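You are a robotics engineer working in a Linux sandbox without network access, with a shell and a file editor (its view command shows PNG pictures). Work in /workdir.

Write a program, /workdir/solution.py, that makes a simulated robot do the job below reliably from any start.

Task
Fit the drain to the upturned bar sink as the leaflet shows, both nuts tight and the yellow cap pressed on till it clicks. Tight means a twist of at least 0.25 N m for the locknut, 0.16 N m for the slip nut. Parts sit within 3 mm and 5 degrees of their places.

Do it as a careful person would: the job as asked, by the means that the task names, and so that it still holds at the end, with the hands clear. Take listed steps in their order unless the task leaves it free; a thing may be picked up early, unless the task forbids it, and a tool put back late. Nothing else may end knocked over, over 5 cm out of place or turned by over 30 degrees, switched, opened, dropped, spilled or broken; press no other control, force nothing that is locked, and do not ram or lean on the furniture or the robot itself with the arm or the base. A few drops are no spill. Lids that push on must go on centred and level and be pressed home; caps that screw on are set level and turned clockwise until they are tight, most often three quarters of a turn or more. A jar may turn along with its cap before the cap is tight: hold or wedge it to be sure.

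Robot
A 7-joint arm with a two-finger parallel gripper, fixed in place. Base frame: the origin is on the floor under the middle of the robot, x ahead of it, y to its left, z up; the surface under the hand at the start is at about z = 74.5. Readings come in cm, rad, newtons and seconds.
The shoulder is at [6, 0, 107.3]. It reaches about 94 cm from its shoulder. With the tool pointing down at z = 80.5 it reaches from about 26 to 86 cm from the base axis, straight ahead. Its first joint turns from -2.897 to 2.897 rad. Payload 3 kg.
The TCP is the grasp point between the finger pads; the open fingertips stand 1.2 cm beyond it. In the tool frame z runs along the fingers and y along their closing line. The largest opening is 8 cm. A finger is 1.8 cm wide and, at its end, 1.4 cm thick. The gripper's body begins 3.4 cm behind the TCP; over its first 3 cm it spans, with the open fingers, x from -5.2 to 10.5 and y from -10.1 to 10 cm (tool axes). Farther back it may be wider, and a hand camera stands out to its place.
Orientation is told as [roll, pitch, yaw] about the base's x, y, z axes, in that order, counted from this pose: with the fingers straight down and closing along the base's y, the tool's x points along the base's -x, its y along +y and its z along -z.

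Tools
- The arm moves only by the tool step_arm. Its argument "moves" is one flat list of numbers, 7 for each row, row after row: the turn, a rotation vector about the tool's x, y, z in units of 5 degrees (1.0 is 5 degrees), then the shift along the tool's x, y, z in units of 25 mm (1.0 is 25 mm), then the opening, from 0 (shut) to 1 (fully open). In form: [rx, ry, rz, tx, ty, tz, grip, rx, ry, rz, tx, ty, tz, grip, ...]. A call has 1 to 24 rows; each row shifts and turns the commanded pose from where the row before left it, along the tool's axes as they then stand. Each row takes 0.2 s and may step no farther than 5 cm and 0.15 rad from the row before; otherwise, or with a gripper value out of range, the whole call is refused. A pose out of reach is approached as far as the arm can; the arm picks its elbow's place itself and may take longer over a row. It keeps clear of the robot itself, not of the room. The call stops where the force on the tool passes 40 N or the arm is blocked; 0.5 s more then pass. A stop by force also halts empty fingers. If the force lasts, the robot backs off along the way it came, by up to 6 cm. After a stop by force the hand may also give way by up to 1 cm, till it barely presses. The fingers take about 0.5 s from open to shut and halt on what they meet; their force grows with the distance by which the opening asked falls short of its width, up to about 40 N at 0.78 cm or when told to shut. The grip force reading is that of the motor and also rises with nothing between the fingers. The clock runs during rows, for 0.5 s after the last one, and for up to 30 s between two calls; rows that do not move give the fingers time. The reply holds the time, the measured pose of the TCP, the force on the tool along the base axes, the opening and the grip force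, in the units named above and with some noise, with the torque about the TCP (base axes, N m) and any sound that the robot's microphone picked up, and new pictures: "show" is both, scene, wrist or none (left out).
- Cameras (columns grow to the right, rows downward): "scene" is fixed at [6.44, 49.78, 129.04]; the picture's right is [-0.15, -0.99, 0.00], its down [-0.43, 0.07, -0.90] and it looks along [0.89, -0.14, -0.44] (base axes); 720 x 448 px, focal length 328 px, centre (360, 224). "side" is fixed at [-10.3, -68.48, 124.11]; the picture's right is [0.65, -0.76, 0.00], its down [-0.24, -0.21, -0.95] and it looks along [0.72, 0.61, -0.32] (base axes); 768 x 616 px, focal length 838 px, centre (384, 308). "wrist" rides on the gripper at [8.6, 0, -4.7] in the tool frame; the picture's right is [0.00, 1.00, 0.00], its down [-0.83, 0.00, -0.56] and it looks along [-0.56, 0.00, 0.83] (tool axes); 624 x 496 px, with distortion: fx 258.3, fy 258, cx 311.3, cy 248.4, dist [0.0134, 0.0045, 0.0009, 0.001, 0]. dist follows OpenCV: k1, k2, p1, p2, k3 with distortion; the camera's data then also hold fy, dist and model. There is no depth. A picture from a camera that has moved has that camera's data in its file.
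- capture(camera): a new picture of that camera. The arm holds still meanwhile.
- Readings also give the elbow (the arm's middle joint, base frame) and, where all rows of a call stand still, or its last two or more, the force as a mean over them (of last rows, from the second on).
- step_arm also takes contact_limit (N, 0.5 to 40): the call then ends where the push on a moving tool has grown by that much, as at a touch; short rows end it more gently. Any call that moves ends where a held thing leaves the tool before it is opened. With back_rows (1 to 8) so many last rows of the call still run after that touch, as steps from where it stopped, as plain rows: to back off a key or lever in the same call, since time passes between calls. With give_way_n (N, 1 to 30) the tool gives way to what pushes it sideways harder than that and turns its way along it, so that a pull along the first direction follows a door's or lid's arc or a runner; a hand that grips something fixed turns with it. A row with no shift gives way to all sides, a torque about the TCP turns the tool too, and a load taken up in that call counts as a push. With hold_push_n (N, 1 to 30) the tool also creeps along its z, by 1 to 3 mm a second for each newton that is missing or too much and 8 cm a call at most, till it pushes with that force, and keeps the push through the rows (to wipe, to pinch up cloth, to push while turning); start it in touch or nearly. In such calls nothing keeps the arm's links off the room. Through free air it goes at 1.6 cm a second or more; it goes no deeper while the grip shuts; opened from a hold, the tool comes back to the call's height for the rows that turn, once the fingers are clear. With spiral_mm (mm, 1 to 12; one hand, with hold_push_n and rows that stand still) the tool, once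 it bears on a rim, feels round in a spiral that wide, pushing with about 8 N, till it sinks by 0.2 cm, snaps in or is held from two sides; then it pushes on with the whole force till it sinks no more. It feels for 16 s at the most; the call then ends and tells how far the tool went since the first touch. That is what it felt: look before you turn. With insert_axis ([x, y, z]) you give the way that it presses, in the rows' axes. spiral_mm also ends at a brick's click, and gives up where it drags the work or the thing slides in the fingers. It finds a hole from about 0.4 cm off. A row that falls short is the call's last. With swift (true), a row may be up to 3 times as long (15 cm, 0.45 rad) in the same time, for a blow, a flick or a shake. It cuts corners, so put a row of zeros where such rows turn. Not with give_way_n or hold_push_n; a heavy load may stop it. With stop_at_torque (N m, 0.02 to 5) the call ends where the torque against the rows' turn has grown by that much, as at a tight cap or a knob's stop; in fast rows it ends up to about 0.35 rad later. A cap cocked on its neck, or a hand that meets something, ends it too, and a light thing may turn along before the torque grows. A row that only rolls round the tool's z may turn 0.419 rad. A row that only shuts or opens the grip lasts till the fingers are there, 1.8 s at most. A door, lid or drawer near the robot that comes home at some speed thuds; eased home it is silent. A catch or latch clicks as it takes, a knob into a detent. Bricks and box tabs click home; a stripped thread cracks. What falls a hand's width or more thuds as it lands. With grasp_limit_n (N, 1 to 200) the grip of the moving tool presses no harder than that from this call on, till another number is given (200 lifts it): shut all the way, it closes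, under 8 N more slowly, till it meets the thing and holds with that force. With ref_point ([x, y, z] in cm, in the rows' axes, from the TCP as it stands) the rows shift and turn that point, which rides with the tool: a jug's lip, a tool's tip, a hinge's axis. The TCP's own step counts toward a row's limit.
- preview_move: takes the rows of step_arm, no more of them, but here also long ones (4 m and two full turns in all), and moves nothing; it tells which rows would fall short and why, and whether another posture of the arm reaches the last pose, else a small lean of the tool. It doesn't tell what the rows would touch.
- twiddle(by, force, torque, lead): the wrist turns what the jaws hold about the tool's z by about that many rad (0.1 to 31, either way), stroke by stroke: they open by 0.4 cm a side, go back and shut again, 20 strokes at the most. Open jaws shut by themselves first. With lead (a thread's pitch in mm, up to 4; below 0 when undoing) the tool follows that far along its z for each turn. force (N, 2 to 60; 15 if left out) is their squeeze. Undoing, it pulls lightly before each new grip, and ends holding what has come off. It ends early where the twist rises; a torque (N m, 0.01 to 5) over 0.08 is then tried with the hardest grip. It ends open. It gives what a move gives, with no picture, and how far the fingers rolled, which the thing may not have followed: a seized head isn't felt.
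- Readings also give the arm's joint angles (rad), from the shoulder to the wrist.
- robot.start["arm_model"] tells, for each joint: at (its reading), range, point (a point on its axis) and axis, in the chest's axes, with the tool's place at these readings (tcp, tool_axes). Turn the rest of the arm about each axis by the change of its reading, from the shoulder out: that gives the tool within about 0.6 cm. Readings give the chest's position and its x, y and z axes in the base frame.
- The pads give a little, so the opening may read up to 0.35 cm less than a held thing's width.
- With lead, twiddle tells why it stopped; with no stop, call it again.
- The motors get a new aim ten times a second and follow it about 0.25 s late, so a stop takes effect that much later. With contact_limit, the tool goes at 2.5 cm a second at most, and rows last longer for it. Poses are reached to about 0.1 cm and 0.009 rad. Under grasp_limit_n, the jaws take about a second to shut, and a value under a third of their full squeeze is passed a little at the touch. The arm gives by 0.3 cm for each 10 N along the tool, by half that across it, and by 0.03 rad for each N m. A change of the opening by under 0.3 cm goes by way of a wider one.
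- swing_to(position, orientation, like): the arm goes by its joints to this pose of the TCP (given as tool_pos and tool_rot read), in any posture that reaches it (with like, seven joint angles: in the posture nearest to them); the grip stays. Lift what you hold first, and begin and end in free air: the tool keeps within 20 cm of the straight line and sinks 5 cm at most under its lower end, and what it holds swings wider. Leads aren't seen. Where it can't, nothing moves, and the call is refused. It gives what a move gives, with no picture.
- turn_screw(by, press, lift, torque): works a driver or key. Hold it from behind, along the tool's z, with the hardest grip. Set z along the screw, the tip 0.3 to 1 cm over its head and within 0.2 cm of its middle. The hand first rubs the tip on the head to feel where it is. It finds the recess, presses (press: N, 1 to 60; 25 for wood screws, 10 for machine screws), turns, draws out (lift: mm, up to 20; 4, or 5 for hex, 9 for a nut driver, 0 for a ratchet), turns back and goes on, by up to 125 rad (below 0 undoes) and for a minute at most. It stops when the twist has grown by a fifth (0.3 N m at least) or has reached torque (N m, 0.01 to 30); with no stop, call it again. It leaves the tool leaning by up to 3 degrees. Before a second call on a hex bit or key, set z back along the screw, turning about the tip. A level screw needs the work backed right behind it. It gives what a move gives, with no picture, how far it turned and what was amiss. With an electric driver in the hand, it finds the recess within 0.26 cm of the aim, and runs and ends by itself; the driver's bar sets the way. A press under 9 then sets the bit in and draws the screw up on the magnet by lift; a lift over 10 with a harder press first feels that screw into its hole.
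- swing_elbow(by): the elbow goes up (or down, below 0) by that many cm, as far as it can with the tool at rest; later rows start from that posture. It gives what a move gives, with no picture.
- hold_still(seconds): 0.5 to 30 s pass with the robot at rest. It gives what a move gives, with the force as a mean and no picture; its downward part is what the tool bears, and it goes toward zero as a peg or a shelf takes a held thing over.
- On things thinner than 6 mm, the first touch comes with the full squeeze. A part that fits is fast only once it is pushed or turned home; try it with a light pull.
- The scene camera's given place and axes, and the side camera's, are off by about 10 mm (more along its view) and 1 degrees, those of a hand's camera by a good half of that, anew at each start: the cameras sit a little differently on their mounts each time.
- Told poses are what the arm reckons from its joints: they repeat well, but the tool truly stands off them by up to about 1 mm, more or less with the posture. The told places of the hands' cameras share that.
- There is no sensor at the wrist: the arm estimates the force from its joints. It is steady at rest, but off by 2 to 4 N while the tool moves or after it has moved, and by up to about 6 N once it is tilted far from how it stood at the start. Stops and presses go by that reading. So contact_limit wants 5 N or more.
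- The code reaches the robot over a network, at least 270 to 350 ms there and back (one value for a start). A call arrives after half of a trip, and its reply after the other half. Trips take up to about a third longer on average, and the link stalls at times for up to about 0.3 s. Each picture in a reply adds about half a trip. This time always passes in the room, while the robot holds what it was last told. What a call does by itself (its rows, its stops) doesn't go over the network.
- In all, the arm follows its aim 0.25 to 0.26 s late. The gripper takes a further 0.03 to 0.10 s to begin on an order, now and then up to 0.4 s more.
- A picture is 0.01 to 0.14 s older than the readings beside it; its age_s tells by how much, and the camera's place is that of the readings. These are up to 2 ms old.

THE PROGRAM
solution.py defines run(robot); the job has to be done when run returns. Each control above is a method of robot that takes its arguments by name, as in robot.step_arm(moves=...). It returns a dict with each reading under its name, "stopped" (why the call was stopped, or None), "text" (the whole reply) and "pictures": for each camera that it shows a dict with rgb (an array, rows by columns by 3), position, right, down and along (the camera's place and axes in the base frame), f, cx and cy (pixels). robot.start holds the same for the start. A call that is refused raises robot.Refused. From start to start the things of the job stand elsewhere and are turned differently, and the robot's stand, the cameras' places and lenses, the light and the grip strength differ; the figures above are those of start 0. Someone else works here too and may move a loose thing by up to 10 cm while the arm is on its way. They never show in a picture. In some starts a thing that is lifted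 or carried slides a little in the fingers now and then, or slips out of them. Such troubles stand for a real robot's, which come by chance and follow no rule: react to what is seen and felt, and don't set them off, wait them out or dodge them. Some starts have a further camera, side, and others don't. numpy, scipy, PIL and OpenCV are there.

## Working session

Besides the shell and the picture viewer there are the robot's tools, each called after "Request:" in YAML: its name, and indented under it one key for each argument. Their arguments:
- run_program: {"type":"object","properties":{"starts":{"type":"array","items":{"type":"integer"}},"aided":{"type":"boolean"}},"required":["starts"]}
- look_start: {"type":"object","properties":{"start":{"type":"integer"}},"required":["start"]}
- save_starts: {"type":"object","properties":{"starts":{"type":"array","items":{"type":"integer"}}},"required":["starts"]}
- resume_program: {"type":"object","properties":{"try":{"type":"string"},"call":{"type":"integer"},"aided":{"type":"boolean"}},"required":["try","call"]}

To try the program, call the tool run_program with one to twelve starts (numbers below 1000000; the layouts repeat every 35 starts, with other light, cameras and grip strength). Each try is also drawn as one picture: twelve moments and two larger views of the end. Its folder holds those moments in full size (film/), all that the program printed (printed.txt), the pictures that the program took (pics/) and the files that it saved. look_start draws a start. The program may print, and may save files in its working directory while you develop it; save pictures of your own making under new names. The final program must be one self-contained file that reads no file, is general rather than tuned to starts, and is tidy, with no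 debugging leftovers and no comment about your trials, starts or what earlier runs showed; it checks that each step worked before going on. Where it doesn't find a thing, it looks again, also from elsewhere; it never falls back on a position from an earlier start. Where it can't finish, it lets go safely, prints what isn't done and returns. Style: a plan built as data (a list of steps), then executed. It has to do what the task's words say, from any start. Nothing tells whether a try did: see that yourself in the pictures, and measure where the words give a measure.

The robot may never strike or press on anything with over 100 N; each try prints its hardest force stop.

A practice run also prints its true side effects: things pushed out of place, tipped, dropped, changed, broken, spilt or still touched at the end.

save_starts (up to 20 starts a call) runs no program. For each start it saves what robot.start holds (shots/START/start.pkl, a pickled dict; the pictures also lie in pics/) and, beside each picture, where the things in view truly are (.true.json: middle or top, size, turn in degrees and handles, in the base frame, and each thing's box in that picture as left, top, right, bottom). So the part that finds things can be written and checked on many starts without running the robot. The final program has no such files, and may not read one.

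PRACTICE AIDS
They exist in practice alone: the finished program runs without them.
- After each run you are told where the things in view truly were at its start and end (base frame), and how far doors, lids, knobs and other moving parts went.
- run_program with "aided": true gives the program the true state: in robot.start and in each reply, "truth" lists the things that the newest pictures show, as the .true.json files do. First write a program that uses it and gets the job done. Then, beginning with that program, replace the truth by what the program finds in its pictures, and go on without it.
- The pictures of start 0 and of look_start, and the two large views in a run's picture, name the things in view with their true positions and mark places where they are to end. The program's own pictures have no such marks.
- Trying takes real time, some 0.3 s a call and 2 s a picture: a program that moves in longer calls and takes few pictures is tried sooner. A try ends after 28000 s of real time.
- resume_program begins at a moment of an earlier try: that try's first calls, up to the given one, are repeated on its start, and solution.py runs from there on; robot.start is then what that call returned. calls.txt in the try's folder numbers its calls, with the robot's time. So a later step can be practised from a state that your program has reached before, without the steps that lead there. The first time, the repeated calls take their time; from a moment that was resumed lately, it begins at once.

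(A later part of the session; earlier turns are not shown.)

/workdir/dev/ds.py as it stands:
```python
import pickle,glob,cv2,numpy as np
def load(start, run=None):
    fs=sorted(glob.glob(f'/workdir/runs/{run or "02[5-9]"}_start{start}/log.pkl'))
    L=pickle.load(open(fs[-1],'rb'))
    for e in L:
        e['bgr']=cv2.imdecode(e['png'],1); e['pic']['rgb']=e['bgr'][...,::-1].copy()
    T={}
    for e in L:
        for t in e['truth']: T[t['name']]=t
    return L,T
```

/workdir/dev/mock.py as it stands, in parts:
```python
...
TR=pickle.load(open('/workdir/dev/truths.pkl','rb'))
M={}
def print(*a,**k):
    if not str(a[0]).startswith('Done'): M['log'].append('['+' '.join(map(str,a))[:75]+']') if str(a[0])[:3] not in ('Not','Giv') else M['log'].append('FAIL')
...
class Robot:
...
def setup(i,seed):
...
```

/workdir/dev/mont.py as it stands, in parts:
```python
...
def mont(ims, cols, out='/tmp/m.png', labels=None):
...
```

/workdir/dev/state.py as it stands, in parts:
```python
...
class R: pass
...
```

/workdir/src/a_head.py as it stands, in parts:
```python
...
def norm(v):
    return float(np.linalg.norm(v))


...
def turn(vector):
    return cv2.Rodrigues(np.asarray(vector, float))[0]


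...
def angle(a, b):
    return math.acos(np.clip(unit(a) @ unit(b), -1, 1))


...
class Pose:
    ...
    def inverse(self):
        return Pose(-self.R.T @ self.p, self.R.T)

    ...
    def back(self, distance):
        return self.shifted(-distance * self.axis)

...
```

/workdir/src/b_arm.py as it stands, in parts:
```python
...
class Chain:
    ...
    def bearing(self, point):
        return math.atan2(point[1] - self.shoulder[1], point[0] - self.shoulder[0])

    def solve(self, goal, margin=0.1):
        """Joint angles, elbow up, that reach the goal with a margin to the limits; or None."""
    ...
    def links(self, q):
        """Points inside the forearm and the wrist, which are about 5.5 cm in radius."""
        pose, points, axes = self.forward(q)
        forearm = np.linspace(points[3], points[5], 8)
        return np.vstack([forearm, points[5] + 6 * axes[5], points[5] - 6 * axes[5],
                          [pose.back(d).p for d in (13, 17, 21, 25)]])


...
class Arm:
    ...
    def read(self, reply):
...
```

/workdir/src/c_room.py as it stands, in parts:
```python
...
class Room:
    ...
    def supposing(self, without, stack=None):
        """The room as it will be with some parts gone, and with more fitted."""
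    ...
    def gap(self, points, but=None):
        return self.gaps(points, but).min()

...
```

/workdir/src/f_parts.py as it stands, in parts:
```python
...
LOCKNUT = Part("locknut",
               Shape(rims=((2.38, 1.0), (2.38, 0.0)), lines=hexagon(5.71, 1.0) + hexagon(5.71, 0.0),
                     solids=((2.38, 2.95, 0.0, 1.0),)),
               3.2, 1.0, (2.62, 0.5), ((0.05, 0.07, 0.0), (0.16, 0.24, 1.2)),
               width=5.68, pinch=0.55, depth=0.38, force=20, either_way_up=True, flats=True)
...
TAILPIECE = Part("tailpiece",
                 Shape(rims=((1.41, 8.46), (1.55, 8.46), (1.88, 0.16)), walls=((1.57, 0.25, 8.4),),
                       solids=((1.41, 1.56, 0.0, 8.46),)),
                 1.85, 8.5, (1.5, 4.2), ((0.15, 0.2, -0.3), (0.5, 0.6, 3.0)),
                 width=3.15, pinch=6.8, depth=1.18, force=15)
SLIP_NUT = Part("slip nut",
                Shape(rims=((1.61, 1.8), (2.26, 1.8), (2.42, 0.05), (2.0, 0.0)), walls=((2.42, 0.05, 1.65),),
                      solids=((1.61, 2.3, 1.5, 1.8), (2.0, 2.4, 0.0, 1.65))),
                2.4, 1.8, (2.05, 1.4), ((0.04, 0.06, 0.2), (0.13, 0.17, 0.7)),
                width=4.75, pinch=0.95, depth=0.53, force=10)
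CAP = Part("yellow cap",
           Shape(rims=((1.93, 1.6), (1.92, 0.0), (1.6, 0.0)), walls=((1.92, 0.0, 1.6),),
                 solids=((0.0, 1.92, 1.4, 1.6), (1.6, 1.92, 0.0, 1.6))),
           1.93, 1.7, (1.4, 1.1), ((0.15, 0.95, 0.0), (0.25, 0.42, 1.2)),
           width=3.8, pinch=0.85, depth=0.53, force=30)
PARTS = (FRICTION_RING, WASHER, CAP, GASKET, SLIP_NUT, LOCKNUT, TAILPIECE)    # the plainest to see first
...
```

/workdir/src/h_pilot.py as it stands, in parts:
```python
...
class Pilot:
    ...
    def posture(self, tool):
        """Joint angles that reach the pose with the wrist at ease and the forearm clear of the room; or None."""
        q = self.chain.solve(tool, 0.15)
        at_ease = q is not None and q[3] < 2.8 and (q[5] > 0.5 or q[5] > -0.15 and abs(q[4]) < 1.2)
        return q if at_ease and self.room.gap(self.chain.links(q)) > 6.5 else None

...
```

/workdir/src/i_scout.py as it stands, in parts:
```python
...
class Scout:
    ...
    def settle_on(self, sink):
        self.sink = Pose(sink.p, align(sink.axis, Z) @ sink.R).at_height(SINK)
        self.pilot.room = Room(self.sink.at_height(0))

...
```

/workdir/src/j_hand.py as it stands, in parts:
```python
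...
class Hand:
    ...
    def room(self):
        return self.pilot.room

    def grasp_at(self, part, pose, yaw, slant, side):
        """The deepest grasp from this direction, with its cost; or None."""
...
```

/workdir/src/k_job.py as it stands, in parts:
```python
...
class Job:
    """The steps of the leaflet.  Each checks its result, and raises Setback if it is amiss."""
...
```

```bash
cd /workdir && cat dev/harness.py dev/mock.py dev/mk dev/build dev/state.py dev/vis.py
```

```text
# ================= DEV HARNESS =================
import os, pickle, time, sys, traceback, builtins
OUT = open('out.txt', 'w', buffering=1)
DEV = dict(truth={}, calls=0, t=0, views=[], job=None, tag='', states={}, setbacks=0)
def say(*a): builtins.print(f"[{DEV['calls']}]", *a, file=OUT)
class Abort(BaseException): pass
pp = lambda p: p and (p.p, p.R)
def print(*a):
    if a[-1] == 'skip': return
    say('##', *a); job = DEV['job']
    if str(a[0]).startswith('Done'):
        DEV['states'][DEV['calls']] = dict(done=a[1], sink=pp(job.scout.sink), jig=pp(job.room.jig), stack=job.room.stack, trim=job.eye.trim.copy(), mount=pp(job.eye.mount), start=DEV['start'],
            parts={p.name: pp(x) for p, x in job.room.parts.items()}, fitted={p.name: pp(x) for p, x in job.scout.fitted.items()}, clicked=job.arm.clicks - job.clicks_before_cap)
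        pickle.dump(DEV['states'], open('states.pkl', 'wb'))
    else:
        builtins.print(*a); DEV['setbacks'] += 1
        if DEV['setbacks'] > MAX_SETBACKS: raise Abort
MAX_SETBACKS, MAX_TIME, RESUME, EXPERIMENT = 7, 1700, None, None
def tru(part): return DEV['truth'].get(part.name.replace('yellow', 'test') if part.name != 'sink' else 'bar sink')
def r2(v): return np.round(np.asarray(v, float), 2).tolist()
def versus(part, pose):
    t = tru(part); s = f"{r2(pose(part.middle))} tilt {math.degrees(angle(pose.axis, Z)):.1f}"
    return s + (f" ERR {r2(pose(part.middle) - t['centre'])} truetilt {t['tilt']}" if t else '')
class Spy:
    def __init__(s, robot): s._r = robot; s.start = robot.start; s.Refused = robot.Refused
    def __getattr__(s, name):
        def call(**k):
            r = getattr(s._r, name)(**k); DEV['calls'] += 1
            for t in r.get('truth') or []: DEV['truth'][t['name']] = t
            if name != 'capture':
                DEV['t'] = r['time']
                if r['time'] > MAX_TIME: raise Abort
                if 'out of reach' in r['text'] or abs(r['joint angles'][2]) > 0.8: say('  joints', r2(r['joint angles']))
                extra = [l[:110] for l in r['text'].split('\n') if l and not l.startswith(('time', 'tool_', 'ft_force', 'wrist_t', 'width', 'grasp_f', 'joint an', 'elbow', 'chest', 'joints allow', 'stops so far', 'mean force'))]
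                extra = ['TOUCH' if 'changed by as much' in l else l for l in extra]
                if extra or 'grasp_limit_n' in k or name == 'hold_still':
                    say('  .', name[:5], r['tool_pos'], 'F', r['ft_force'], 'Tz', r['wrist_torque'][2], 'w', r['width'], *extra)
            return r
        return call
def wrap(cls, name, after=None, before=None):
    f = getattr(cls, name) if cls else globals()[name]
    def g(*a, **k):
        if before: before(*a, **k)
        r = f(*a, **k)
        if after: after(r, *a, **k)
        return r
    if cls: setattr(cls, name, g)
    else: globals()[name] = g
def keep(v, eye):
    job = DEV['job']; tag = '/'.join(f.name for f in traceback.extract_stack()[-7:-2] if f.name not in ('g', 'look_at', 'shoot'))
    pic = {k: x for k, x in v.picture.items() if k != 'rgb'}
    DEV['views'].append(dict(tag=tag, call=DEV['calls'], pic=pic, tool=pp(v.tool), width=eye.arm.width, png=cv2.imencode('.png', v.rgb[..., ::-1])[1], truth=list(DEV['truth'].values()), trim=eye.trim.copy(),
        held=eye.arm.held and eye.arm.held.name, hold=pp(eye.arm.hold), sink=pp(job.scout.sink), jig=job.room and pp(job.room.jig), stack=job.room and job.room.stack,
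        parts=job.room and {p.name: pp(x) for p, x in job.room.parts.items()}, fitted={p.name: pp(x) for p, x in job.scout.fitted.items()}))
wrap(Eye, 'shoot', keep)
def restore(r, job, robot):
    DEV['job'] = job
    if RESUME:
        e, by = DEV['state'], {p.name: p for p in PARTS}
        job.arm.read(robot._r.start if 'joint angles' in robot._r.start else robot.hold_still(seconds=0.5)); job.eye.mount = Pose(*e['mount']); job.eye.trim[:] = e['trim']
        job.pilot.room = Room(Pose(*e['jig'])); job.scout.sink = Pose(*e['sink']); job.room.stack = e['stack']; job.arm.clicks = e['clicked']; job.clicks_before_cap = 0
        job.room.parts = {by[k]: Pose(*v) for k, v in e['parts'].items()}; job.scout.fitted = {by[k]: Pose(*v) for k, v in e['fitted'].items()}
        for i in range([s[0] for s in PLAN].index(e['done']) + 1): PLAN[i] = ('skip', lambda job: None)
        DEV['calls'] = RESUME[1]
    if EXPERIMENT: EXPERIMENT(job); raise Abort
wrap(Job, '__init__', restore)
wrap(None, 'calibrate', lambda r, v, trim, g: say('calib', len(v), 'q %.2f' % r.quality, r2(r.pose.p), tru(BARE_SINK) and tru(BARE_SINK)['centre'], r2(trim)))
wrap(None, 'fit', lambda r, v, p, *a, **k: DEV.update(fit=r))
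wrap(None, 'fit_widely', lambda r, v, p, *a, **k: DEV.update(wide=r))
wrap(None, 'candidates', lambda r, v, room, p, s: say('cands', p.name, *[f"| {f.quality:.2f}/{f.evidence:.0f} {versus(p, f.pose)}" for f in r[:2]]))
wrap(Scout, 'inspect', lambda r, s, p, g: say('inspect', p.name, 'q %.2f' % DEV['wide'].quality, versus(p, r) if r else 'NONE ' + versus(p, DEV['wide'].pose)))
wrap(Scout, 'sink_in', lambda r, s, v: say('sink q %.2f' % DEV['fit'].quality, r2(r.p), tru(BARE_SINK) and tru(BARE_SINK)['centre'][:2]))
wrap(Hand, 'take', before=lambda h, p, g: say('take', p.name, r2(g.tool.p), 'slant', g.slant, 'shallow', g.shallow, 'open', round(g.opening, 1), 'tooltilt %.0f' % math.degrees(angle(g.tool.axis, -Z))))
wrap(Hand, 'descend', before=lambda h, g, to_touch: say('recheck q %.2f' % DEV['fit'].quality, r2(g.p)))
wrap(Hand, 'measure', lambda r, h, v: say('hold q %.2f' % DEV['fit'].quality, r2(h.arm.hold.p), r2(h.arm.hold.axis), versus(h.arm.held, v.tool @ h.arm.hold)))
wrap(Job, 'aim', lambda r, j, v, p: say('aim q %.2f' % DEV['fit'].quality, r2(r)))
wrap(Hand, 'let_go', before=lambda h, **k: say('let go', h.arm.held.name, 'foot', r2((h.arm.pose @ h.arm.hold).p)))
_run = run
def run(robot):
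    t0 = time.process_time()
    spy = Spy(robot)
    if RESUME: DEV['state'] = pickle.load(open(f'/workdir/runs/{RESUME[0]}/states.pkl', 'rb'))[RESUME[1]]; spy.start = DEV['state']['start']
    DEV['start'] = {k: v for k, v in spy.start.items() if k != 'pictures'}
    DEV['start']['pictures'] = {'wrist': {k: v for k, v in spy.start['pictures']['wrist'].items() if k != 'rgb'}}
    try: _run(spy)
    except Abort: say('ABORT'); builtins.print('ABORT')
    except Exception: say('CRASH', traceback.format_exc()); builtins.print('CRASH')
    say('END sim %.0f s, cpu %.0f s, pics %d' % (DEV['t'], time.process_time() - t0, len(DEV['views'])))
    pickle.dump(DEV['views'], open('log.pkl', 'wb'))
# kinematic mock of the robot: tests the planning only.  usage: mock.py layout[:seed] ...
exec(open('/workdir/dev/state.py').read())
import builtins, traceback
TR=pickle.load(open('/workdir/dev/truths.pkl','rb'))
M={}
def print(*a,**k):
    if not str(a[0]).startswith('Done'): M['log'].append('['+' '.join(map(str,a))[:75]+']') if str(a[0])[:3] not in ('Not','Giv') else M['log'].append('FAIL')
TRIES=2
class FakeView:
    def __init__(s,tool,eye): s.tool=tool; s.eye=tool@eye.mount; s.screen=None
    def blank(s,p): pass
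Eye.shoot=lambda s:(M.update(pics=M['pics']+1),FakeView(s.arm.pose,s))[1]
def fit(views,part,guess,*a):
    if M['job'].arm.held is part or part not in M['true']: return Fit(guess,.9,100)
    t=M['true'][part]; return Fit(guess,.9 if norm(t(part.middle)-guess(part.middle))<1.5 else .1,100)
def fit_widely(views,part,guesses):
    t=M['true'][part]; return Fit(t if min(norm(t(part.middle)-g(part.middle)) for g in guesses)<1.5 else guesses[0],.9,100)
grounded=lambda v,r,p,f:f
def candidates(views,room,part,spots):
    t=M['true'][part]; return [Fit(t,.9,100)] if np.linalg.norm(spots-t(part.middle)[:2],axis=1).min()<1 else []
def find_sink(s): s.settle_on(M['sink'])
Scout.find_sink=find_sink; Scout.sink_in=lambda s,v:s.sink
def rest(room,part,xy,att):
    spots=np.array([xy,[xy[0]+60,xy[1]]]); p,R=resting_poses(room,part,spots,att); return Pose(p[0],R[0])
_let=Hand.let_go
def let_go(h,**k):
    part=h.arm.held; p=h.arm.pose@h.arm.hold
    if h.room.on_axis(p.p): p=Pose(p.at_height(SEATS[part].rest).p,align(p.axis,Z)@p.R)
    elif part is GASKET:
        c=h.room.jig([*PEGS[0],0]); d=(p.p-c)*[1,1,0]
        p=Pose(p.at_height(76.25).p,turn(np.cross(Z,unit(d))*deg(11))@align(p.axis,Z)@p.R) if norm(d)<5 else rest(h.room,part,p.p[:2],np.eye(3))
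    else:
        tilt=math.degrees(angle(p.axis,Z)); M['log'].append('laid %s t%.0f'%(h.room.jig.inverse(p.p)[:2].round(),tilt))
        lim=math.degrees(math.atan2(part.radius,part.height/2))
        up=Z if tilt<lim else -Z if tilt>180-lim else unit(p.axis*[1,1,0])
        p=rest(h.room,part,p(part.middle)[:2],align(p.axis,up)@p.R)
    M['true'][part]=p; _let(h,**k)
Hand.let_go=let_go
_take=Hand.take
def take(h,part,g):
    M['taking']=part; M['log'].append(part.name.split()[0 if part in(SLIP_NUT,FRICTION_RING) else -1][:4]+(f'/{g.slant}' if g.slant else '')+('s' if g.shallow else '')+('n' if g.opening-part.width<.75 else '')); _take(h,part,g)
Hand.take=take
class Robot:
    class Refused(Exception): pass
    def __init__(s,start): s.start=start; s.r=dict(start); s.pose=None; s.t=0
    def reply(s,**k):
        s.t+=.85; return {**s.r,'tool_pos':s.pose.p,'tool_rot':Rotation.from_matrix(s.pose.R@DOWN).as_euler('xyz'),'width':s.w,'stopped':None,'text':'','ft_force':[0,0,0],**k}
    def step_arm(s,moves,**k):
        job=M['job']; s.pose=s.pose or job.arm.pose; rows=np.array(moves).reshape(-1,7); s.t+=.2*len(rows)
        for n,r in enumerate(rows):
            s.pose=s.pose@Pose(r[3:6]*2.5,turn(r[:3]*deg(5)))
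            if np.abs(r[:6]).max()>.5 and n%2==0:
                q=job.arm.chain.solve(s.pose,0)
                if q is None: M['noik']+=1
        s.w=max(rows[-1,6]*8,0 if not M.get('taking') else M['taking'].width if rows[-1,6]<.06 else 0)
        if 'stop_at_torque' in k: M['true'][SLIP_NUT]=M['true'][SLIP_NUT].at_height(SLIP_NUT_HOME); return s.reply(stopped='by the amount asked')
        return s.reply(text='heard: snap' if M.get('taking') is CAP and CAP in job.scout.fitted else '')
    def twiddle(s,**k): M['true'][LOCKNUT]=M['true'][LOCKNUT].at_height(LOCKNUT_HOME); return s.reply(text='rose to the torque')
_init=Job.__init__
def init(j,r): _init(j,r); M['job']=j
Job.__init__=init
def setup(i,seed):
    T=TR[i]; g=T['rubber gasket']; Rj=turn(Z*deg(g['yaw']+90)); jig=Pose((np.array(g['centre'])-Rj@[-7.5,19,0])*[1,1,0],Rj); room=Room(jig); true={}
    rnd=np.random.default_rng(seed*100+i)
    for part in PARTS:
        t=T[NAMES[part]]; att=turn(Z*deg(t['yaw']))
        if t['tilt']>60: att=turn(Z*rnd.uniform(0,6.28))@turn(X*math.pi/2)
        true[part]=rest(room,part,t['centre'][:2],att) if not part.thin else Pose(np.array(t['centre'])-part.middle)
    note=''
    if seed:
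        part=PARTS[rnd.integers(7)]; fallen=seed>=10
        for _ in range(200):
            xy=true[part](part.middle)[:2]+turn(Z*rnd.uniform(0,6.28))[:2,0]*rnd.uniform(5,10)
            if fallen: xy=jig([rnd.uniform(-20,18),rnd.uniform(-34,34),0])[:2]
            opts=attitudes(part,True) if fallen else []
            att=(opts[0] if rnd.uniform()<.5 else opts[rnd.integers(len(opts))]) if opts else turn(Z*rnd.uniform(0,6.28))
            p=rest(room,part,xy,att); room.parts={k:v for k,v in true.items() if k is not part}
            if (fallen or p.p[2]<78) and min(b.distance(p(part.hull)).min() for b in room.obstacles())>.3 and norm(xy-[6,0])<82 and angle(p.axis,att[:,2])<deg(30): break
        true[part]=p; note=f'<{part.name} {jig.inverse(p(part.middle)).round()} t{math.degrees(angle(p.axis,Z)):.0f}>'
    M.clear(); M.update(log=[note],true=true,sink=jig.at_height(SINK),pics=0,noik=0)
if __name__=='__main__':
  for a in sys.argv[1:]:
    i,seed=map(int,(a+':0').split(':')[:2]); setup(i,seed); t0=time.process_time()
    r=Robot(pickle.load(open(f'/workdir/shots/{i}/start.pkl','rb')))
    try: run(r)
    except Exception: M['log'].append(traceback.format_exc())
    log=[x for k,x in enumerate(M['log']) if k==0 or x!=M['log'][k-1]]
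    builtins.print(a,' '.join(log).replace('gasks gask fric lock wash tail slip cap','.')[:700],f"| {r.t:.0f}s pics {M['pics']} noik {M['noik']} cpu {time.process_time()-t0:.0f}",flush=True)
#!/bin/bash
# dev/mk args...: run the mock on two cores
cd /workdir; export OMP_NUM_THREADS=1 OPENBLAS_NUM_THREADS=1
printf '%s\n' "$@" | timeout 570 xargs -P2 -n3 python3 dev/mock.py > /tmp/mock.txt; sort -n /tmp/mock.txt | cut -c1-${W:-330}
#!/bin/bash
# dev/build [final|extra files]: concatenate src into solution.py, with the harness unless "final"
cd /workdir; if [ "$1" = final ]; then cat src/*.py > solution.py; else cat src/*.py dev/harness.py "$@" > solution.py; fi; python3 -m py_compile solution.py && wc -l solution.py; rm -rf __pycache__
# offline: rebuild a Job from a logged view
exec(open('/workdir/dev/vis.py').read())
BY={p.name:p for p in PARTS}
class R: pass
def job_at(run,call):
    L=pickle.load(open(f'/workdir/runs/{run}/log.pkl','rb')); e=[e for e in L if e['call']<=call][-1]
    r=R(); r.start=pickle.load(open(f"/workdir/shots/{int(run.split('start')[1])%35}/start.pkl",'rb')); job=Job(r)
    job.eye.mount=Pose(*e['tool']).inverse@camera_pose(e['pic'])
    job.pilot.room=Room(Pose(*e['jig'])); job.scout.sink=Pose(*e['sink']); job.room.stack=e['stack']; job.eye.trim[:]=e['trim']
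    job.room.parts={BY[k]:Pose(*v) for k,v in e['parts'].items()}; job.scout.fitted={BY[k]:Pose(*v) for k,v in e['fitted'].items()}
    job.arm.pose=Pose(*e['tool']); job.arm.width=e['width']; job.arm.held=BY.get(e['held']); job.arm.hold=e['hold'] and Pose(*e['hold'])
    return job,L
def view_of(e,job):
    return View({**e['pic'],'rgb':cv2.imdecode(e['png'],1)[...,::-1]},Pose(*e['tool']),e['width'],e['trim'],job.room)
import sys,os; sys.path.insert(0,'/workdir/dev')
import glob
for f in sorted(glob.glob('/workdir/src/[a-z]_*.py')): exec(compile(open(f).read(),f,'exec'))
from ds import load; from mont import mont
STARTS=[0,1,2,3,4,5,6,8,9,12,13,14,16,18,20,22,26,28,29,30,31,32,33]
def views(L,tag,trim,room=None): return [View(e['pic'],Pose(*e['tool']),e['width'],trim,room) for e in L if e['tag']==tag]
def jig_of(T):
    t=T['rubber gasket']; R=turn(Z*deg(t['yaw']+90)); c=(np.array(t['centre'])-R@[-7.5,19,0]+np.array(T['friction ring']['centre'])-R@[2,19,0])/2
    if 'bar sink' in T: c=(c+T['bar sink']['centre'])/2
    return Pose(np.array([c[0],c[1],0]),R)
def rect(v,frame,z,half,res):
    g=grid(np.arange(-half,half,res),np.arange(-half,half,res)); n=int(round(len(g)**.5))
    return sample(v.rgb,v.project(frame(np.c_[g,np.full(len(g),z)])).reshape(n,n,2))[...,::-1].copy()
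def overlay(v,items,half=None,scale=4,centre=None):
    if half is None: x0=y0=0; im=v.rgb[...,::-1]
    else:
        c=v.project(items[0][1].p if centre is None else centre).astype(int); x0,y0=c-half
        im=cv2.getRectSubPix(np.ascontiguousarray(v.rgb[...,::-1]),(2*half+1,2*half+1),(float(c[0]),float(c[1])))
    im=cv2.resize(im,None,fx=scale,fy=scale,interpolation=cv2.INTER_CUBIC)
    for shape,pose in items:
        _,px,_,seen=drawn(v,shape,pose.p[None],pose.R[None],0.3)
        for p in px[seen]: cv2.circle(im,tuple(((p-[x0,y0]+.5)*scale-.5).round().astype(int).tolist()),1,(0,255,0),-1)
    return im
def moved(pose,x,h=0):
    return pose.turned(x[3:6],pose(Z*h)).shifted(x[:3])
def calib0(L,T,shape):
    trim=np.zeros(6); V=views(L,'calib',trim); S=jig_of(T).at_height(SINK)
    def scene(x):
        trim[:]=x[4:]; return [(shape,Pose(S.p+x[:3],turn(Z*x[3])@S.R))]
    x,q=refine(V,scene,[.5,.5,.5,.05,.5,.5,.5,.01,.01,.01],(16,12,9,7,5,4,3,3,2,2,2))
    return V,trim,scene(x)[0][1],x,q
def edge_stats(V,shape,pose,acc):
    "per-edge least squares sums for (dr,dz)"
    for name,sub in [(('rim',i),Shape(rims=(r,),solids=shape.solids)) for i,r in enumerate(shape.rims)]+[(('wall',i),Shape(rims=((1e-3,99),),walls=(r,),solids=shape.solids)) for i,r in enumerate(shape.walls)]+[(('line',i),Shape(lines=(r,),solids=shape.solids)) for i,r in enumerate(shape.lines)]:
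        for v in V:
            P,px,n,seen=drawn(v,sub,pose.p[None],pose.R[None],0.2); seen&=P[...,2]<50; P,px,n=P[seen],px[seen],n[seen]
            if not len(P): continue
            o,c=nearest_edges(v,px,n,3)
            if name[0]=='line': rad=np.tile(np.cross(unit(np.subtract(*sub.lines[0][::-1])),Z),(len(P),1))
            else: rad=P*[1,1,0]/np.hypot(P[:,0],P[:,1])[:,None]
            J=np.c_[((v.project(pose(P+1e-3*rad))-px)*n).sum(1),((v.project(pose(P+1e-3*Z))-px)*n).sum(1)]/1e-3
            acc.setdefault(name,[]).append(np.c_[J,o,c])
def edge_report(shape,acc):
    for name,rows in acc.items():
        A=np.vstack(rows); J,o,c=A[:,:2],A[:,2],A[:,3]; s=np.zeros(2)
        for i in range(8): W=J.T*(c/(1+((o-J@s)/.5)**2)); s=np.linalg.solve(W@J+np.eye(2)*len(o)*.3,W@o)
        print(name,np.round(getattr(shape,name[0]+'s')[name[1]],2).tolist(),'n',len(o),'dr,dz',s.round(3),'found %.2f'%np.mean(c*(abs(o-J@s)<1)))
import pickle
def calib(s,L,T):
    f=f'/tmp/cal{s}.pkl'
    if not os.path.exists(f):
        V,trim,S,x,q=calib0(L,T,MARKINGS+BARE_DRAIN); pickle.dump((trim,S.p,S.R),open(f,'wb'))
    trim,p,R=pickle.load(open(f,'rb')); return trim,Pose(p,R)
def tune(make,d,names,cases,its=4,sp=(.3,.3,.1,.01,.01,.1),prior=300):
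    d=np.array(d,float); sp=np.array(sp); d0=d.copy()
    for it in range(its):
        sh=make(d); E=[]; H=np.zeros((len(d),len(d))); g=np.zeros(len(d))
        for V,P0 in cases:
            scene=lambda x:[(sh,moved(P0,x))]
            x,q=refine(V,scene,sp,(6,4,3,2,2,2)); E.append(np.r_[x,q.mean()]); pose=scene(x)[0][1]; Js=[];O=[];C=[]
            for v in V:
                P,px,n,seen=drawn(v,sh,pose.p[None],pose.R[None],0.2)
                if not seen.any(): continue
                o,c=nearest_edges(v,px[seen],n[seen],2); J=[]
                for e in np.eye(len(d))*1e-4:
                    px2=drawn(v,make(d+e),pose.p[None],pose.R[None],0.2)[1]
                    J.append(((px2-px)*n).sum(-1)[seen]/1e-4 if px2.shape==px.shape else np.zeros(seen.sum()))
                for e in np.eye(len(x))*1e-4: J.append(((v.project(scene(x+e)[0][1](P))-px)*n).sum(-1)[seen]/1e-4)
                Js.append(np.array(J).T);O.append(o);C.append(c)
            J,o,c=np.vstack(Js),np.concatenate(O),np.concatenate(C); w=.3*c/(1+(o/.7)**2); A=(J.T*w)@J; b=(J.T*w)@o; k=len(d)
            A[k:,k:]+=np.diag(sp**-2.); b[k:]-=x/sp**2
            B=np.linalg.solve(A[k:,k:],A[k:,:k]); H+=A[:k,:k]-A[:k,k:]@B; g+=b[:k]-B.T@b[k:]
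        d=d+1.3*np.linalg.solve(H+np.eye(len(d))*prior,g-prior*(d-d0)); E=np.array(E)
    print(dict(zip(names.split(','),d.round(3).tolist()))); print('  mean',E.mean(0).round(3),'\n  std',E.std(0).round(3))
    return make(d),E

import time
NAMES={p:p.name.replace('yellow','test') for p in PARTS}
```

```bash
cd /workdir && cat > /tmp/t1.py <<'EOF'
import sys
sys.argv=['x']
__name__='m'
exec(open('/workdir/dev/mock.py').read())
for i,part in ((4,LOCKNUT),(18,LOCKNUT),(8,SLIP_NUT),(30,TAILPIECE)):
    setup(i,0); r=Robot(pickle.load(open(f'/workdir/shots/{i}/start.pkl','rb'))); job=Job(r); job.scout.settle_on(M['sink']); room=job.room
    room.parts=dict(M['true'])
    builtins.print('layout',i,'jig',room.jig.p.round(1),'yaw',round(math.degrees(math.atan2(room.jig.R[1,0],room.jig.R[0,0]))))
    for p,x in room.parts.items(): builtins.print('   ',p.name,x(p.middle).round(1),'jig',room.jig.inverse(x(p.middle)).round(1)[:2],'tilt %.0f'%math.degrees(angle(x.axis,Z)),'reach %.0f'%norm(x.p[:2]-[6,0]), TR[i][NAMES[p]]['tilt'], TR[i][NAMES[p]]['yaw'],TR[i][NAMES[p]]['centre'])
    pose=room.parts[part]
    with room.supposing(without=PARTS):
      for slant in (0,12,-12,24,-24,36,48):
        out=[]
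        for yaw in range(0,360,60 if part.flats else 30):
            g=job.hand.grasp_at(part,pose,yaw,slant,0)
            if not g: out.append('-'); continue
            t=g[1].tool
            q=job.arm.chain.solve(t,0.15)
            out.append('R' if q is None else 'P' if job.pilot.posture(t) is None else 'B' if job.pilot.posture(t.back(5)) is None else 'ok')
        builtins.print('  slant',slant,out)
EOF
python3 /tmp/t1.py
```

```text
layout 4 jig [67.  3.  0.] yaw 0
    friction ring [69.  22.  76.6] jig [ 2. 19.] tilt 0 reach 67 0 -90.0 [69.0, 22.0, 76.6]
    flanged washer [ 74.7 -20.2  76.3] jig [  7.7 -23.2] tilt 0 reach 72 0 165.0 [74.7, -20.2, 76.3]
    yellow cap [ 60.5 -27.   76.5] jig [ -6.5 -30. ] tilt 0 reach 61 0 24.0 [60.5, -27.0, 76.5]
    rubber gasket [59.5 22.  76.6] jig [-7.5 19. ] tilt 0 reach 58 0 -90.0 [59.5, 22.0, 76.6]
    slip nut [ 78.8 -28.   76.6] jig [ 11.8 -31. ] tilt 0 reach 78 26 165.0 [78.8, -28.0, 76.4]
    locknut [76.7 23.5 76.2] jig [ 9.7 20.5] tilt 0 reach 75 0 -1.0 [76.7, 23.5, 76.2]
    tailpiece [ 68.3 -30.3  78.8] jig [  1.3 -33.3] tilt 0 reach 69 0 147.0 [68.3, -30.3, 78.7]
  slant 0 ['-', '-', '-', '-', '-', '-']
  slant 12 ['-', '-', '-', '-', '-', '-']
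  slant -12 ['-', '-', '-', '-', '-', '-']
  slant 24 ['-', '-', '-', '-', '-', '-']
  slant -24 ['-', '-', '-', '-', '-', '-']
  slant 36 ['-', '-', '-', '-', '-', '-']
  slant 48 ['-', '-', '-', '-', '-', '-']
layout 18 jig [52.3 49.5  0. ] yaw 45
    friction ring [40.3 64.3 76.6] jig [ 2. 19.] tilt 0 reach 73 0 -45.0 [40.3, 64.3, 76.6]
    flanged washer [57.7 15.2 75.1] jig [-20.4 -28. ] tilt 0 reach 54 0 168.0 [57.7, 15.2, 75.1]
    yellow cap [73.9 43.3 76.5] jig [ 10.9 -19.6] tilt 0 reach 81 0 117.0 [73.9, 43.3, 76.5]
    rubber gasket [33.6 57.6 76.6] jig [-7.5 19. ] tilt 0 reach 64 0 -45.0 [33.6, 57.6, 76.6]
    slip nut [56.3 24.9 76.2] jig [-14.6 -20.2] tilt 22 reach 56 22 0.0 [56.3, 24.9, 76.2]
    locknut [46.  71.6 76.2] jig [11.2 20.1] tilt 0 reach 82 0 96.0 [46.0, 71.6, 76.2]
    tailpiece [64.1 30.  79.9] jig [ -5.4 -22.1] tilt 0 reach 65 0 -135.0 [64.1, 30.0, 79.9]
  slant 0 ['-', '-', '-', '-', '-', '-']
  slant 12 ['-', '-', '-', '-', '-', '-']
  slant -12 ['-', '-', '-', '-', '-', '-']
  slant 24 ['-', '-', '-', '-', '-', '-']
  slant -24 ['-', '-', '-', '-', '-', '-']
  slant 36 ['-', '-', '-', '-', '-', '-']
  slant 48 ['-', '-', '-', '-', '-', '-']
layout 8 jig [55.8 53.1  0. ] yaw 45
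    friction ring [43.8 67.9 76.6] jig [ 2. 19.] tilt 0 reach 78 0 -45.0 [43.8, 67.9, 76.6]
    flanged washer [76.9 32.7 76.3] jig [  0.5 -29.3] tilt 0 reach 78 0 62.0 [76.9, 32.7, 76.3]
    yellow cap [65.3 40.3 76.5] jig [ -2.3 -15.7] tilt 0 reach 72 0 145.0 [65.3, 40.3, 76.5]
    rubber gasket [37.1 61.2 76.6] jig [-7.5 19. ] tilt 0 reach 69 0 -45.0 [37.1, 61.2, 76.6]
    slip nut [76.9 50.8 76.6] jig [ 13.3 -16.5] tilt 0 reach 87 0 38.0 [76.9, 50.8, 76.6]
    locknut [32.8 72.7 76.2] jig [-2.4 30.2] tilt 0 reach 77 0 145.0 [32.8, 72.7, 76.2]
    tailpiece [85.  41.3 79.9] jig [ 12.3 -28.9] tilt 0 reach 89 0 -172.0 [85.0, 41.3, 79.9]
  slant 0 ['-', '-', '-', 'R', 'R', 'R', '-', '-', '-', 'R', '-', '-']
  slant 12 ['-', '-', '-', '-', '-', '-', '-', '-', '-', 'R', '-', '-']
  slant -12 ['-', '-', '-', 'R', 'R', 'R', '-', '-', '-', '-', '-', '-']
  slant 24 ['R', '-', '-', '-', '-', '-', '-', '-', '-', 'R', '-', '-']
  slant -24 ['-', '-', '-', 'R', 'R', 'R', 'R', '-', '-', '-', '-', '-']
  slant 36 ['R', '-', '-', '-', '-', '-', '-', '-', '-', 'R', 'R', 'R']
  slant 48 ['R', '-', '-', '-', '-', '-', '-', '-', 'R', 'R', 'R', 'R']
layout 30 jig [62.9 46.   0. ] yaw 45
    friction ring [50.9 60.8 76.6] jig [ 2. 19.] tilt 0 reach 76 0 -45.0 [50.9, 60.8, 76.6]
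    flanged washer [80.4 18.9 75.9] jig [ -6.8 -31.5] tilt 29 reach 77 41 -137.0 [80.4, 18.9, 76.0]
    yellow cap [56.6 29.1 75.4] jig [-16.4  -7.4] tilt 0 reach 58 0 -22.0 [56.6, 29.1, 75.3]
    rubber gasket [44.2 54.1 76.6] jig [-7.5 19. ] tilt 0 reach 66 0 -45.0 [44.2, 54.1, 76.6]
    slip nut [80.5 33.7 76.6] jig [  3.7 -21.1] tilt 0 reach 82 0 -113.0 [80.5, 33.7, 76.6]
    locknut [33.6 55.9 76.1] jig [-13.7  27.8] tilt 8 reach 62 21 74.0 [33.6, 55.9, 76.2]
    tailpiece [86.4 41.3 79.9] jig [ 13.3 -19.9] tilt 0 reach 90 0 101.0 [86.4, 41.3, 79.9]
  slant 0 ['R', 'R', 'R', 'R', 'R', 'R', 'R', 'R', 'R', 'R', 'R', 'R']
  slant 12 ['R', 'R', 'R', 'R', 'R', 'R', 'R', 'R', 'R', 'R', 'R', 'R']
  slant -12 ['R', 'R', 'R', 'R', 'R', 'R', 'R', 'R', '-', 'R', 'R', 'R']
  slant 24 ['-', 'R', 'R', 'R', '-', 'R', 'R', 'R', 'R', 'R', 'R', 'R']
  slant -24 ['R', 'R', 'R', 'R', 'R', 'R', '-', 'R', '-', 'R', '-', 'R']
  slant 36 ['-', 'R', 'R', 'R', '-', 'R', 'R', 'R', 'R', 'R', 'R', 'R']
  slant 48 ['-', '-', '-', '-', '-', 'R', 'R', 'R', 'R', 'R', 'R', 'R']
```

```bash
cd /workdir && cat > /tmp/t2.py <<'EOF'
import sys
sys.argv=['x']
__name__='m'
exec(open('/workdir/dev/mock.py').read())
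for i in range(35):
    setup(i,0); r=Robot(pickle.load(open(f'/workdir/shots/{i}/start.pkl','rb'))); job=Job(r); job.scout.settle_on(M['sink']); room=job.room
    sh=job.arm.chain.shoulder
    builtins.print(i,sh.round(1),'jig',room.jig.p[:2].round(), 'reach', ' '.join('%s %.0f'%(p.name.split()[-1][:4],norm(x.p[:2]-sh[:2])) for p,x in M['true'].items()))
c=job.arm.chain; builtins.print(c.points.round(1),c.axes.round(2),c.low,c.high,c.at,c.tool.p)
EOF
python3 /tmp/t2.py; python3 - <<'EOF'
import sys; sys.path.insert(0,'/workdir/dev')
print(open('/workdir/dev/mont.py').read())
import os; print(os.listdir('/workdir/shots/8'), os.listdir('/workdir/shots/8/pics'))
EOF
```

```text
0 [  6.   -0.  107.3] jig [67. -7.] reach ring 64 wash 71 cap 65 gask 55 nut 49 lock 41 tail 79
1 [  6.   -0.  107.3] jig [52. 49.] reach ring 73 wash 61 cap 82 gask 64 nut 51 lock 75 tail 78
2 [  6.   -0.  107.3] jig [56. 53.] reach ring 78 wash 78 cap 71 gask 69 nut 83 lock 57 tail 78
3 [  6.    0.  107.3] jig [52. 49.] reach ring 73 wash 69 cap 69 gask 64 nut 85 lock 74 tail 57
4 [  6.    0.  107.3] jig [67.  3.] reach ring 67 wash 72 cap 61 gask 58 nut 78 lock 75 tail 69
5 [  6.   -0.  107.3] jig [72.  8.] reach ring 73 wash 77 cap 76 gask 64 nut 49 lock 78 tail 58
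6 [  6.   -0.  107.3] jig [56. 53.] reach ring 78 wash 61 cap 78 gask 69 nut 89 lock 49 tail 63
7 [  6.    0.  107.3] jig [56. 53.] reach ring 78 wash 83 cap 70 gask 69 nut 64 lock 71 tail 57
8 [  6.    0.  107.3] jig [56. 53.] reach ring 78 wash 78 cap 72 gask 69 nut 87 lock 77 tail 89
9 [  6.   -0.  107.3] jig [56. 46.] reach ring 72 wash 57 cap 82 gask 62 nut 69 lock 75 tail 71
10 [  6.   -0.  107.3] jig [56. 46.] reach ring 72 wash 59 cap 74 gask 62 nut 69 lock 72 tail 51
11 [  6.   -0.  107.3] jig [67.  3.] reach ring 67 wash 45 cap 44 gask 58 nut 45 lock 67 tail 68
12 [  6.    0.  107.3] jig [67. -7.] reach ring 64 wash 53 cap 60 gask 55 nut 46 lock 65 tail 72
13 [  6.    0.  107.3] jig [67. -2.] reach ring 65 wash 52 cap 73 gask 56 nut 73 lock 69 tail 62
14 [  6.    0.  107.3] jig [67. -7.] reach ring 64 wash 43 cap 79 gask 55 nut 68 lock 59 tail 79
15 [  6.   -0.  107.3] jig [67. -7.] reach ring 64 wash 65 cap 76 gask 55 nut 75 lock 68 tail 51
16 [  6.   -0.  107.3] jig [38. 64.] reach ring 81 wash 55 cap 78 gask 73 nut 52 lock 53 tail 67
17 [  6.   -0.  107.3] jig [67. -2.] reach ring 65 wash 64 cap 57 gask 56 nut 79 lock 57 tail 75
18 [  6.    0.  107.3] jig [52. 49.] reach ring 73 wash 54 cap 81 gask 64 nut 56 lock 82 tail 65
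19 [  6.    0.  107.3] jig [52. 49.] reach ring 73 wash 52 cap 63 gask 64 nut 82 lock 67 tail 75
20 [  6.    0.  107.3] jig [52. 57.] reach ring 79 wash 71 cap 88 gask 70 nut 59 lock 77 tail 56
21 [  6.    0.  107.3] jig [62. -7.] reach ring 59 wash 58 cap 42 gask 50 nut 64 lock 60 tail 51
22 [  6.   -0.  107.3] jig [52. 49.] reach ring 73 wash 50 cap 69 gask 64 nut 51 lock 65 tail 62
23 [  6.    0.  107.3] jig [67. -7.] reach ring 64 wash 61 cap 77 gask 55 nut 45 lock 69 tail 77
24 [  6.    0.  107.3] jig [52. 57.] reach ring 79 wash 76 cap 85 gask 70 nut 62 lock 78 tail 56
25 [  6.   -0.  107.3] jig [49. 53.] reach ring 75 wash 52 cap 73 gask 66 nut 68 lock 45 tail 77
26 [  6.    0.  107.3] jig [67.  8.] reach ring 69 wash 67 cap 48 gask 60 nut 60 lock 78 tail 43
27 [  6.   -0.  107.3] jig [62. -2.] reach ring 60 wash 77 cap 64 gask 51 nut 65 lock 64 tail 64
28 [  6.    0.  107.3] jig [67.  8.] reach ring 69 wash 38 cap 61 gask 60 nut 60 lock 44 tail 60
29 [  6.    0.  107.3] jig [ 62. -12.] reach ring 58 wash 79 cap 52 gask 49 nut 58 lock 63 tail 74
30 [  6.    0.  107.3] jig [63. 46.] reach ring 76 wash 77 cap 58 gask 66 nut 82 lock 62 tail 90
31 [  6.   -0.  107.3] jig [62.  8.] reach ring 64 wash 35 cap 69 gask 56 nut 47 lock 63 tail 38
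32 [  6.    0.  107.3] jig [62.  3.] reach ring 62 wash 51 cap 41 gask 53 nut 39 lock 66 tail 40
33 [  6.   -0.  107.3] jig [49. 53.] reach ring 75 wash 69 cap 68 gask 66 nut 73 lock 77 tail 81
34 [  6.    0.  107.3] jig [62.  3.] reach ring 62 wash 45 cap 72 gask 53 nut 60 lock 65 tail 69
[[  6.    0.  107.3]
 [  6.    0.  107.3]
 [-13.4  -6.9 131.2]
 [ -7.4  -5.4 136.6]
 [ 29.7   6.  130.1]
 [ 29.7   6.  130.1]
 [ 38.1   8.6 119.4]] [[ 0.    0.    1.  ]
 [-0.34  0.94  0.  ]
 [-0.61 -0.22  0.76]
 [-0.28  0.96  0.05]
 [ 0.89  0.28 -0.37]
 [-0.3   0.95  0.  ]
 [ 0.    0.   -1.  ]] [-2.86234 -1.72788 -2.86234  0.10472 -2.86234 -0.57596 -3.64774] [2.86234 1.72788 2.86234 3.03687 2.86234 3.12414 2.07694] [ 0.34174 -0.71122 -0.07051  2.65831 -0.04922  1.19328  0.30613] [ 38.066564   8.615232 109.43    ]
import sys, cv2, numpy as np
def mont(ims, cols, out='/tmp/m.png', labels=None):
    h = max(i.shape[0] for i in ims); w = max(i.shape[1] for i in ims)
    rows = (len(ims) + cols - 1) // cols
    M = np.zeros((rows * h, cols * w, 3), np.uint8)
    for k, i in enumerate(ims):
        i = i.copy()
        if i.ndim == 2: i = cv2.cvtColor(i, cv2.COLOR_GRAY2BGR)
        if labels: cv2.putText(i, str(labels[k]), (3, 13), 0, 0.45, (0, 0, 0), 3); cv2.putText(i, str(labels[k]), (3, 13), 0, 0.45, (0, 255, 255), 1)
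        M[k // cols * h:k // cols * h + i.shape[0], k % cols * w:k % cols * w + i.shape[1]] = i
    cv2.imwrite(out, M)
if __name__ == '__main__':
    cols = int(sys.argv[1]); sc = float(sys.argv[2]); fs = sys.argv[3:]
    mont([cv2.resize(cv2.imread(f), None, fx=sc, fy=sc, interpolation=cv2.INTER_AREA if sc < 1 else cv2.INTER_CUBIC) for f in fs], cols, labels=[f.split('/')[-1] for f in fs])

['start.pkl', 'pics'] ['000_wrist.true.json', '000_scene.png', '000_side.true.json', '000_wrist.json', '000_scene.json', '000_scene.true.json', '000_wrist.png', '000_side.json', '000_side.png']
```

```bash
cd /workdir && cat > /tmp/t1.py <<'EOF'
import sys
sys.argv=['x']
__name__='m'
exec(open('/workdir/dev/mock.py').read())
for i,part in ((8,SLIP_NUT),(8,TAILPIECE),(30,TAILPIECE),(6,SLIP_NUT),(20,CAP)):
    setup(i,0); r=Robot(pickle.load(open(f'/workdir/shots/{i}/start.pkl','rb'))); job=Job(r); job.scout.settle_on(M['sink']); room=job.room
    room.parts=dict(M['true']); c=job.arm.chain
    pose=room.parts[part]; pose=Pose(pose.p,turn(Z*c.bearing(pose.p)))
    builtins.print(i,part.name)
    with room.supposing(without=PARTS):
      for slant in range(18,62,4):
        out=[]
        for yaw in range(180-40,180+61,8):
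            g=job.hand.grasp_at(part,pose,yaw,slant,0)
            if not g: out.append('  -  '); continue
            t=g[1].tool
            q=c.solve(t,0.15)
            out.append('  R  ' if q is None else '%.1f/%.0f'%(room.gap(c.links(q)),q[3]*10))
        builtins.print('  slant',slant,*out)
EOF
python3 /tmp/t1.py
```

```text
8 slip nut
  slant 18   -     -     -     -     -     -     -     -     -     -     -     -     -  
  slant 22   -     -     -     -     -     -     -     -     -     -     -     -     -  
  slant 26   -     -     -     -     -     -     -     -     -     -     -     -     -  
  slant 30   -     -     -     -     -     -     -     -     -     -     -     -     -  
  slant 34   -     -     -     -     -     -     -     -     -     -     -     -     -  
  slant 38   -     -     -     -     -     -     -     -     -     -     -     -     -  
  slant 42   -     -     -     -     -     -     -     -     -     -     -     -     -  
  slant 46   -     -     -     -     -     -     -     -     -     -     -     -     -  
  slant 50   -     -     -     -     -     -     -     -     -     -     -     -     -  
  slant 54   -     -     -     -     -     -     -     -     -     -     -     -     -  
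  slant 58   -     -     -     -     -     -     -     -     -     -     -     -     -  
8 tailpiece
  slant 18   R     R     R     R     R     R     R     R     R     R     R     R     R  
  slant 22   R     R     R     R     R     R     R     R     R     R     R     R     R  
  slant 26   R     R     R     R     R     R     R     R     R     R     R     R     R  
  slant 30   R     R     R     R     R     R     R     R     R     R     R     R     R  
  slant 34   R     R     R   9.9/6 10.4/7 11.1/7 12.3/7   R     R     R     R     R     R  
  slant 38   R     R   8.9/7 9.2/8 9.4/8 10.0/8 11.3/8   R     R     R     R     R     R  
  slant 42   R   8.0/6 8.7/7 9.0/8 8.9/9 8.8/9   R     R     R     R     R     R     R  
  slant 46   R   8.1/7 9.1/8 9.6/8 9.2/9 7.8/9   R     R     R   15.0/7   R     R     R  
  slant 50 6.5/5 8.4/7 10.0/8 11.0/8 10.7/9 6.9/9   R     R   13.8/8 14.3/7 14.4/5   R     R  
  slant 54 6.7/6 9.0/7 11.1/8 12.5/8 11.2/8 6.2/9   R   11.1/8 13.2/8 13.8/7 13.9/6   R     R  
  slant 58 6.8/6 9.0/8 10.0/8 11.4/8 11.0/7 6.0/9 7.8/7 9.5/8 12.0/8 13.4/8 13.3/6   R     R  
30 tailpiece
  slant 18   R     R     R     R     R     R     R     -     -     -     R     R     R  
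  slant 22   R     R     R     R     R     R     -     -     -     -     R     R     R  
  slant 26   R     R     R     R     R     R     -     -     -     -     R     R     R  
  slant 30   R     R     R     R     R     R     -     -     -     -     R     R     R  
  slant 34   R     R     R     R     R     -     -     -     -     -     R     R     R  
  slant 38   R     R     R     R     R     -     -     -     -     -     R     R     R  
  slant 42   -     -     R   4.7/5   -     -     -     -     -     -     R     R     R  
  slant 46   -     -     -   3.3/6   -     -     -     -     -     -     R     R     R  
  slant 50   -     -     -     -     -     -     -     -     -     -     R     R     R  
  slant 54   -     -     -     -     -     -     -     -     -     -     R     R     R  
  slant 58   -     -     -     -     -     -     -     -     -     -     R     R     R  
6 slip nut
  slant 18   R     R     R     R     R     R     R     R     R     R     R     R     R  
  slant 22   R     R     R     R     R     R     R     R     R     R     R     R     R  
  slant 26   -     -     -     -     -     -     -     -     -     -     -     -     -  
  slant 30   -     -     -     -     -     -     -     -     -     -     -     -     -  
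  slant 34   -     -     -     -     -     -     -     -     -     -     -     -     -  
  slant 38   -     -     -     -     -     -     -     -     -     -     -     -     -  
  slant 42   -     -     -     -     -     -     -     -     -     -     -     -     -  
  slant 46   -     -     -     -     -     -     -     -     -     -     -     -     -  
  slant 50   -     -     -     -     -     -     -     -     -     -     -     -     -  
  slant 54   -     -     -     -     -     -     -     -     -     -     -     -     -  
  slant 58   -     -     -     -     -     -     -     -     -     -     -     -     -  
20 yellow cap
  slant 18   R     R     R     R     R     R     R     R     R     R     R     R     R  
  slant 22   R     R     R     R     R     R     R     R     R     R     R     R     R  
  slant 26   R     R     R     R     R     R     R     R     R     R     R     R     R  
  slant 30   R     R     R     R   9.9/5 10.6/5 11.5/5   R     R     R     R     R     R  
  slant 34   R     R   8.4/5 9.1/7 9.5/7 9.8/7 10.7/7   R     R     R     R     R     R  
  slant 38   R     R   9.0/7 9.6/8 9.5/8 9.2/8   R     R     R     R     R     R     R  
  slant 42   R   8.3/5 10.0/7 10.1/8 9.9/9 8.8/9   R     R     R     R     R     R     R  
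  slant 46   R   9.3/6 9.8/8 9.0/8 8.3/9 8.5/9   R     R   9.8/8 10.3/7   R     R     R  
  slant 50   -     -   9.3/8 8.5/8 7.3/8 8.1/9   R   8.5/8 9.3/8 9.8/7 9.8/6   R     R  
  slant 54   -     -     -     -     -     -     -     -     -     -   9.4/6   R     R  
  slant 58   -     -     -     -     -     -     -     -     -     -   8.9/6   R     R  
```

```bash
cd /workdir && cat > /tmp/t3.py <<'EOF'
exec(open('/workdir/dev/vis.py').read())
ims=[]
for s in (4,18):
    L,T=load(s)
    print([k for k in T]); print(T.get('leaflet'))
    print([e['tag'] for e in L])
    for e in [e for e in L if e['tag'] in('wide','survey')][:4]: ims.append(e['pic']['rgb'][...,::-1])
mont(ims,4)
EOF
python3 /tmp/t3.py; cat dev/ds.py
```

```text
['rubber gasket', 'friction ring', 'flanged washer', 'tailpiece', 'locknut', 'slip nut', 'test cap', 'bar sink', 'sink jig board', 'drain leaflet', 'cabinet leg', 'short toe board']
None
['wide', 'wide', 'wide', 'calib', 'calib', 'calib', 'calib', 'calib', 'calib', 'calib', 'calib', 'survey', 'survey', 'survey', 'survey', 'survey', 'survey', 'test cap', 'test cap', 'test cap', 'slip nut', 'slip nut', 'slip nut', 'tailpiece', 'tailpiece', 'tailpiece', 'flanged washer', 'flanged washer', 'flanged washer', 'locknut', 'locknut', 'locknut', 'friction ring', 'friction ring', 'rubber gasket', 'rubber gasket']
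['rubber gasket', 'friction ring', 'flanged washer', 'tailpiece', 'locknut', 'slip nut', 'test cap', 'bar sink', 'sink jig board', 'drain leaflet', 'leg socket']
None
['wide', 'wide', 'wide', 'calib', 'calib', 'calib', 'calib', 'calib', 'calib', 'calib', 'calib', 'survey', 'survey', 'survey', 'survey', 'survey', 'survey', 'test cap', 'test cap', 'test cap', 'slip nut', 'slip nut', 'slip nut', 'tailpiece', 'tailpiece', 'tailpiece', 'flanged washer', 'flanged washer', 'flanged washer', 'locknut', 'locknut', 'locknut', 'friction ring', 'friction ring', 'rubber gasket', 'rubber gasket']
import pickle,glob,cv2,numpy as np
def load(start, run=None):
    fs=sorted(glob.glob(f'/workdir/runs/{run or "02[5-9]"}_start{start}/log.pkl'))
    L=pickle.load(open(fs[-1],'rb'))
    for e in L:
        e['bgr']=cv2.imdecode(e['png'],1); e['pic']['rgb']=e['bgr'][...,::-1].copy()
    T={}
    for e in L:
        for t in e['truth']: T[t['name']]=t
    return L,T
```

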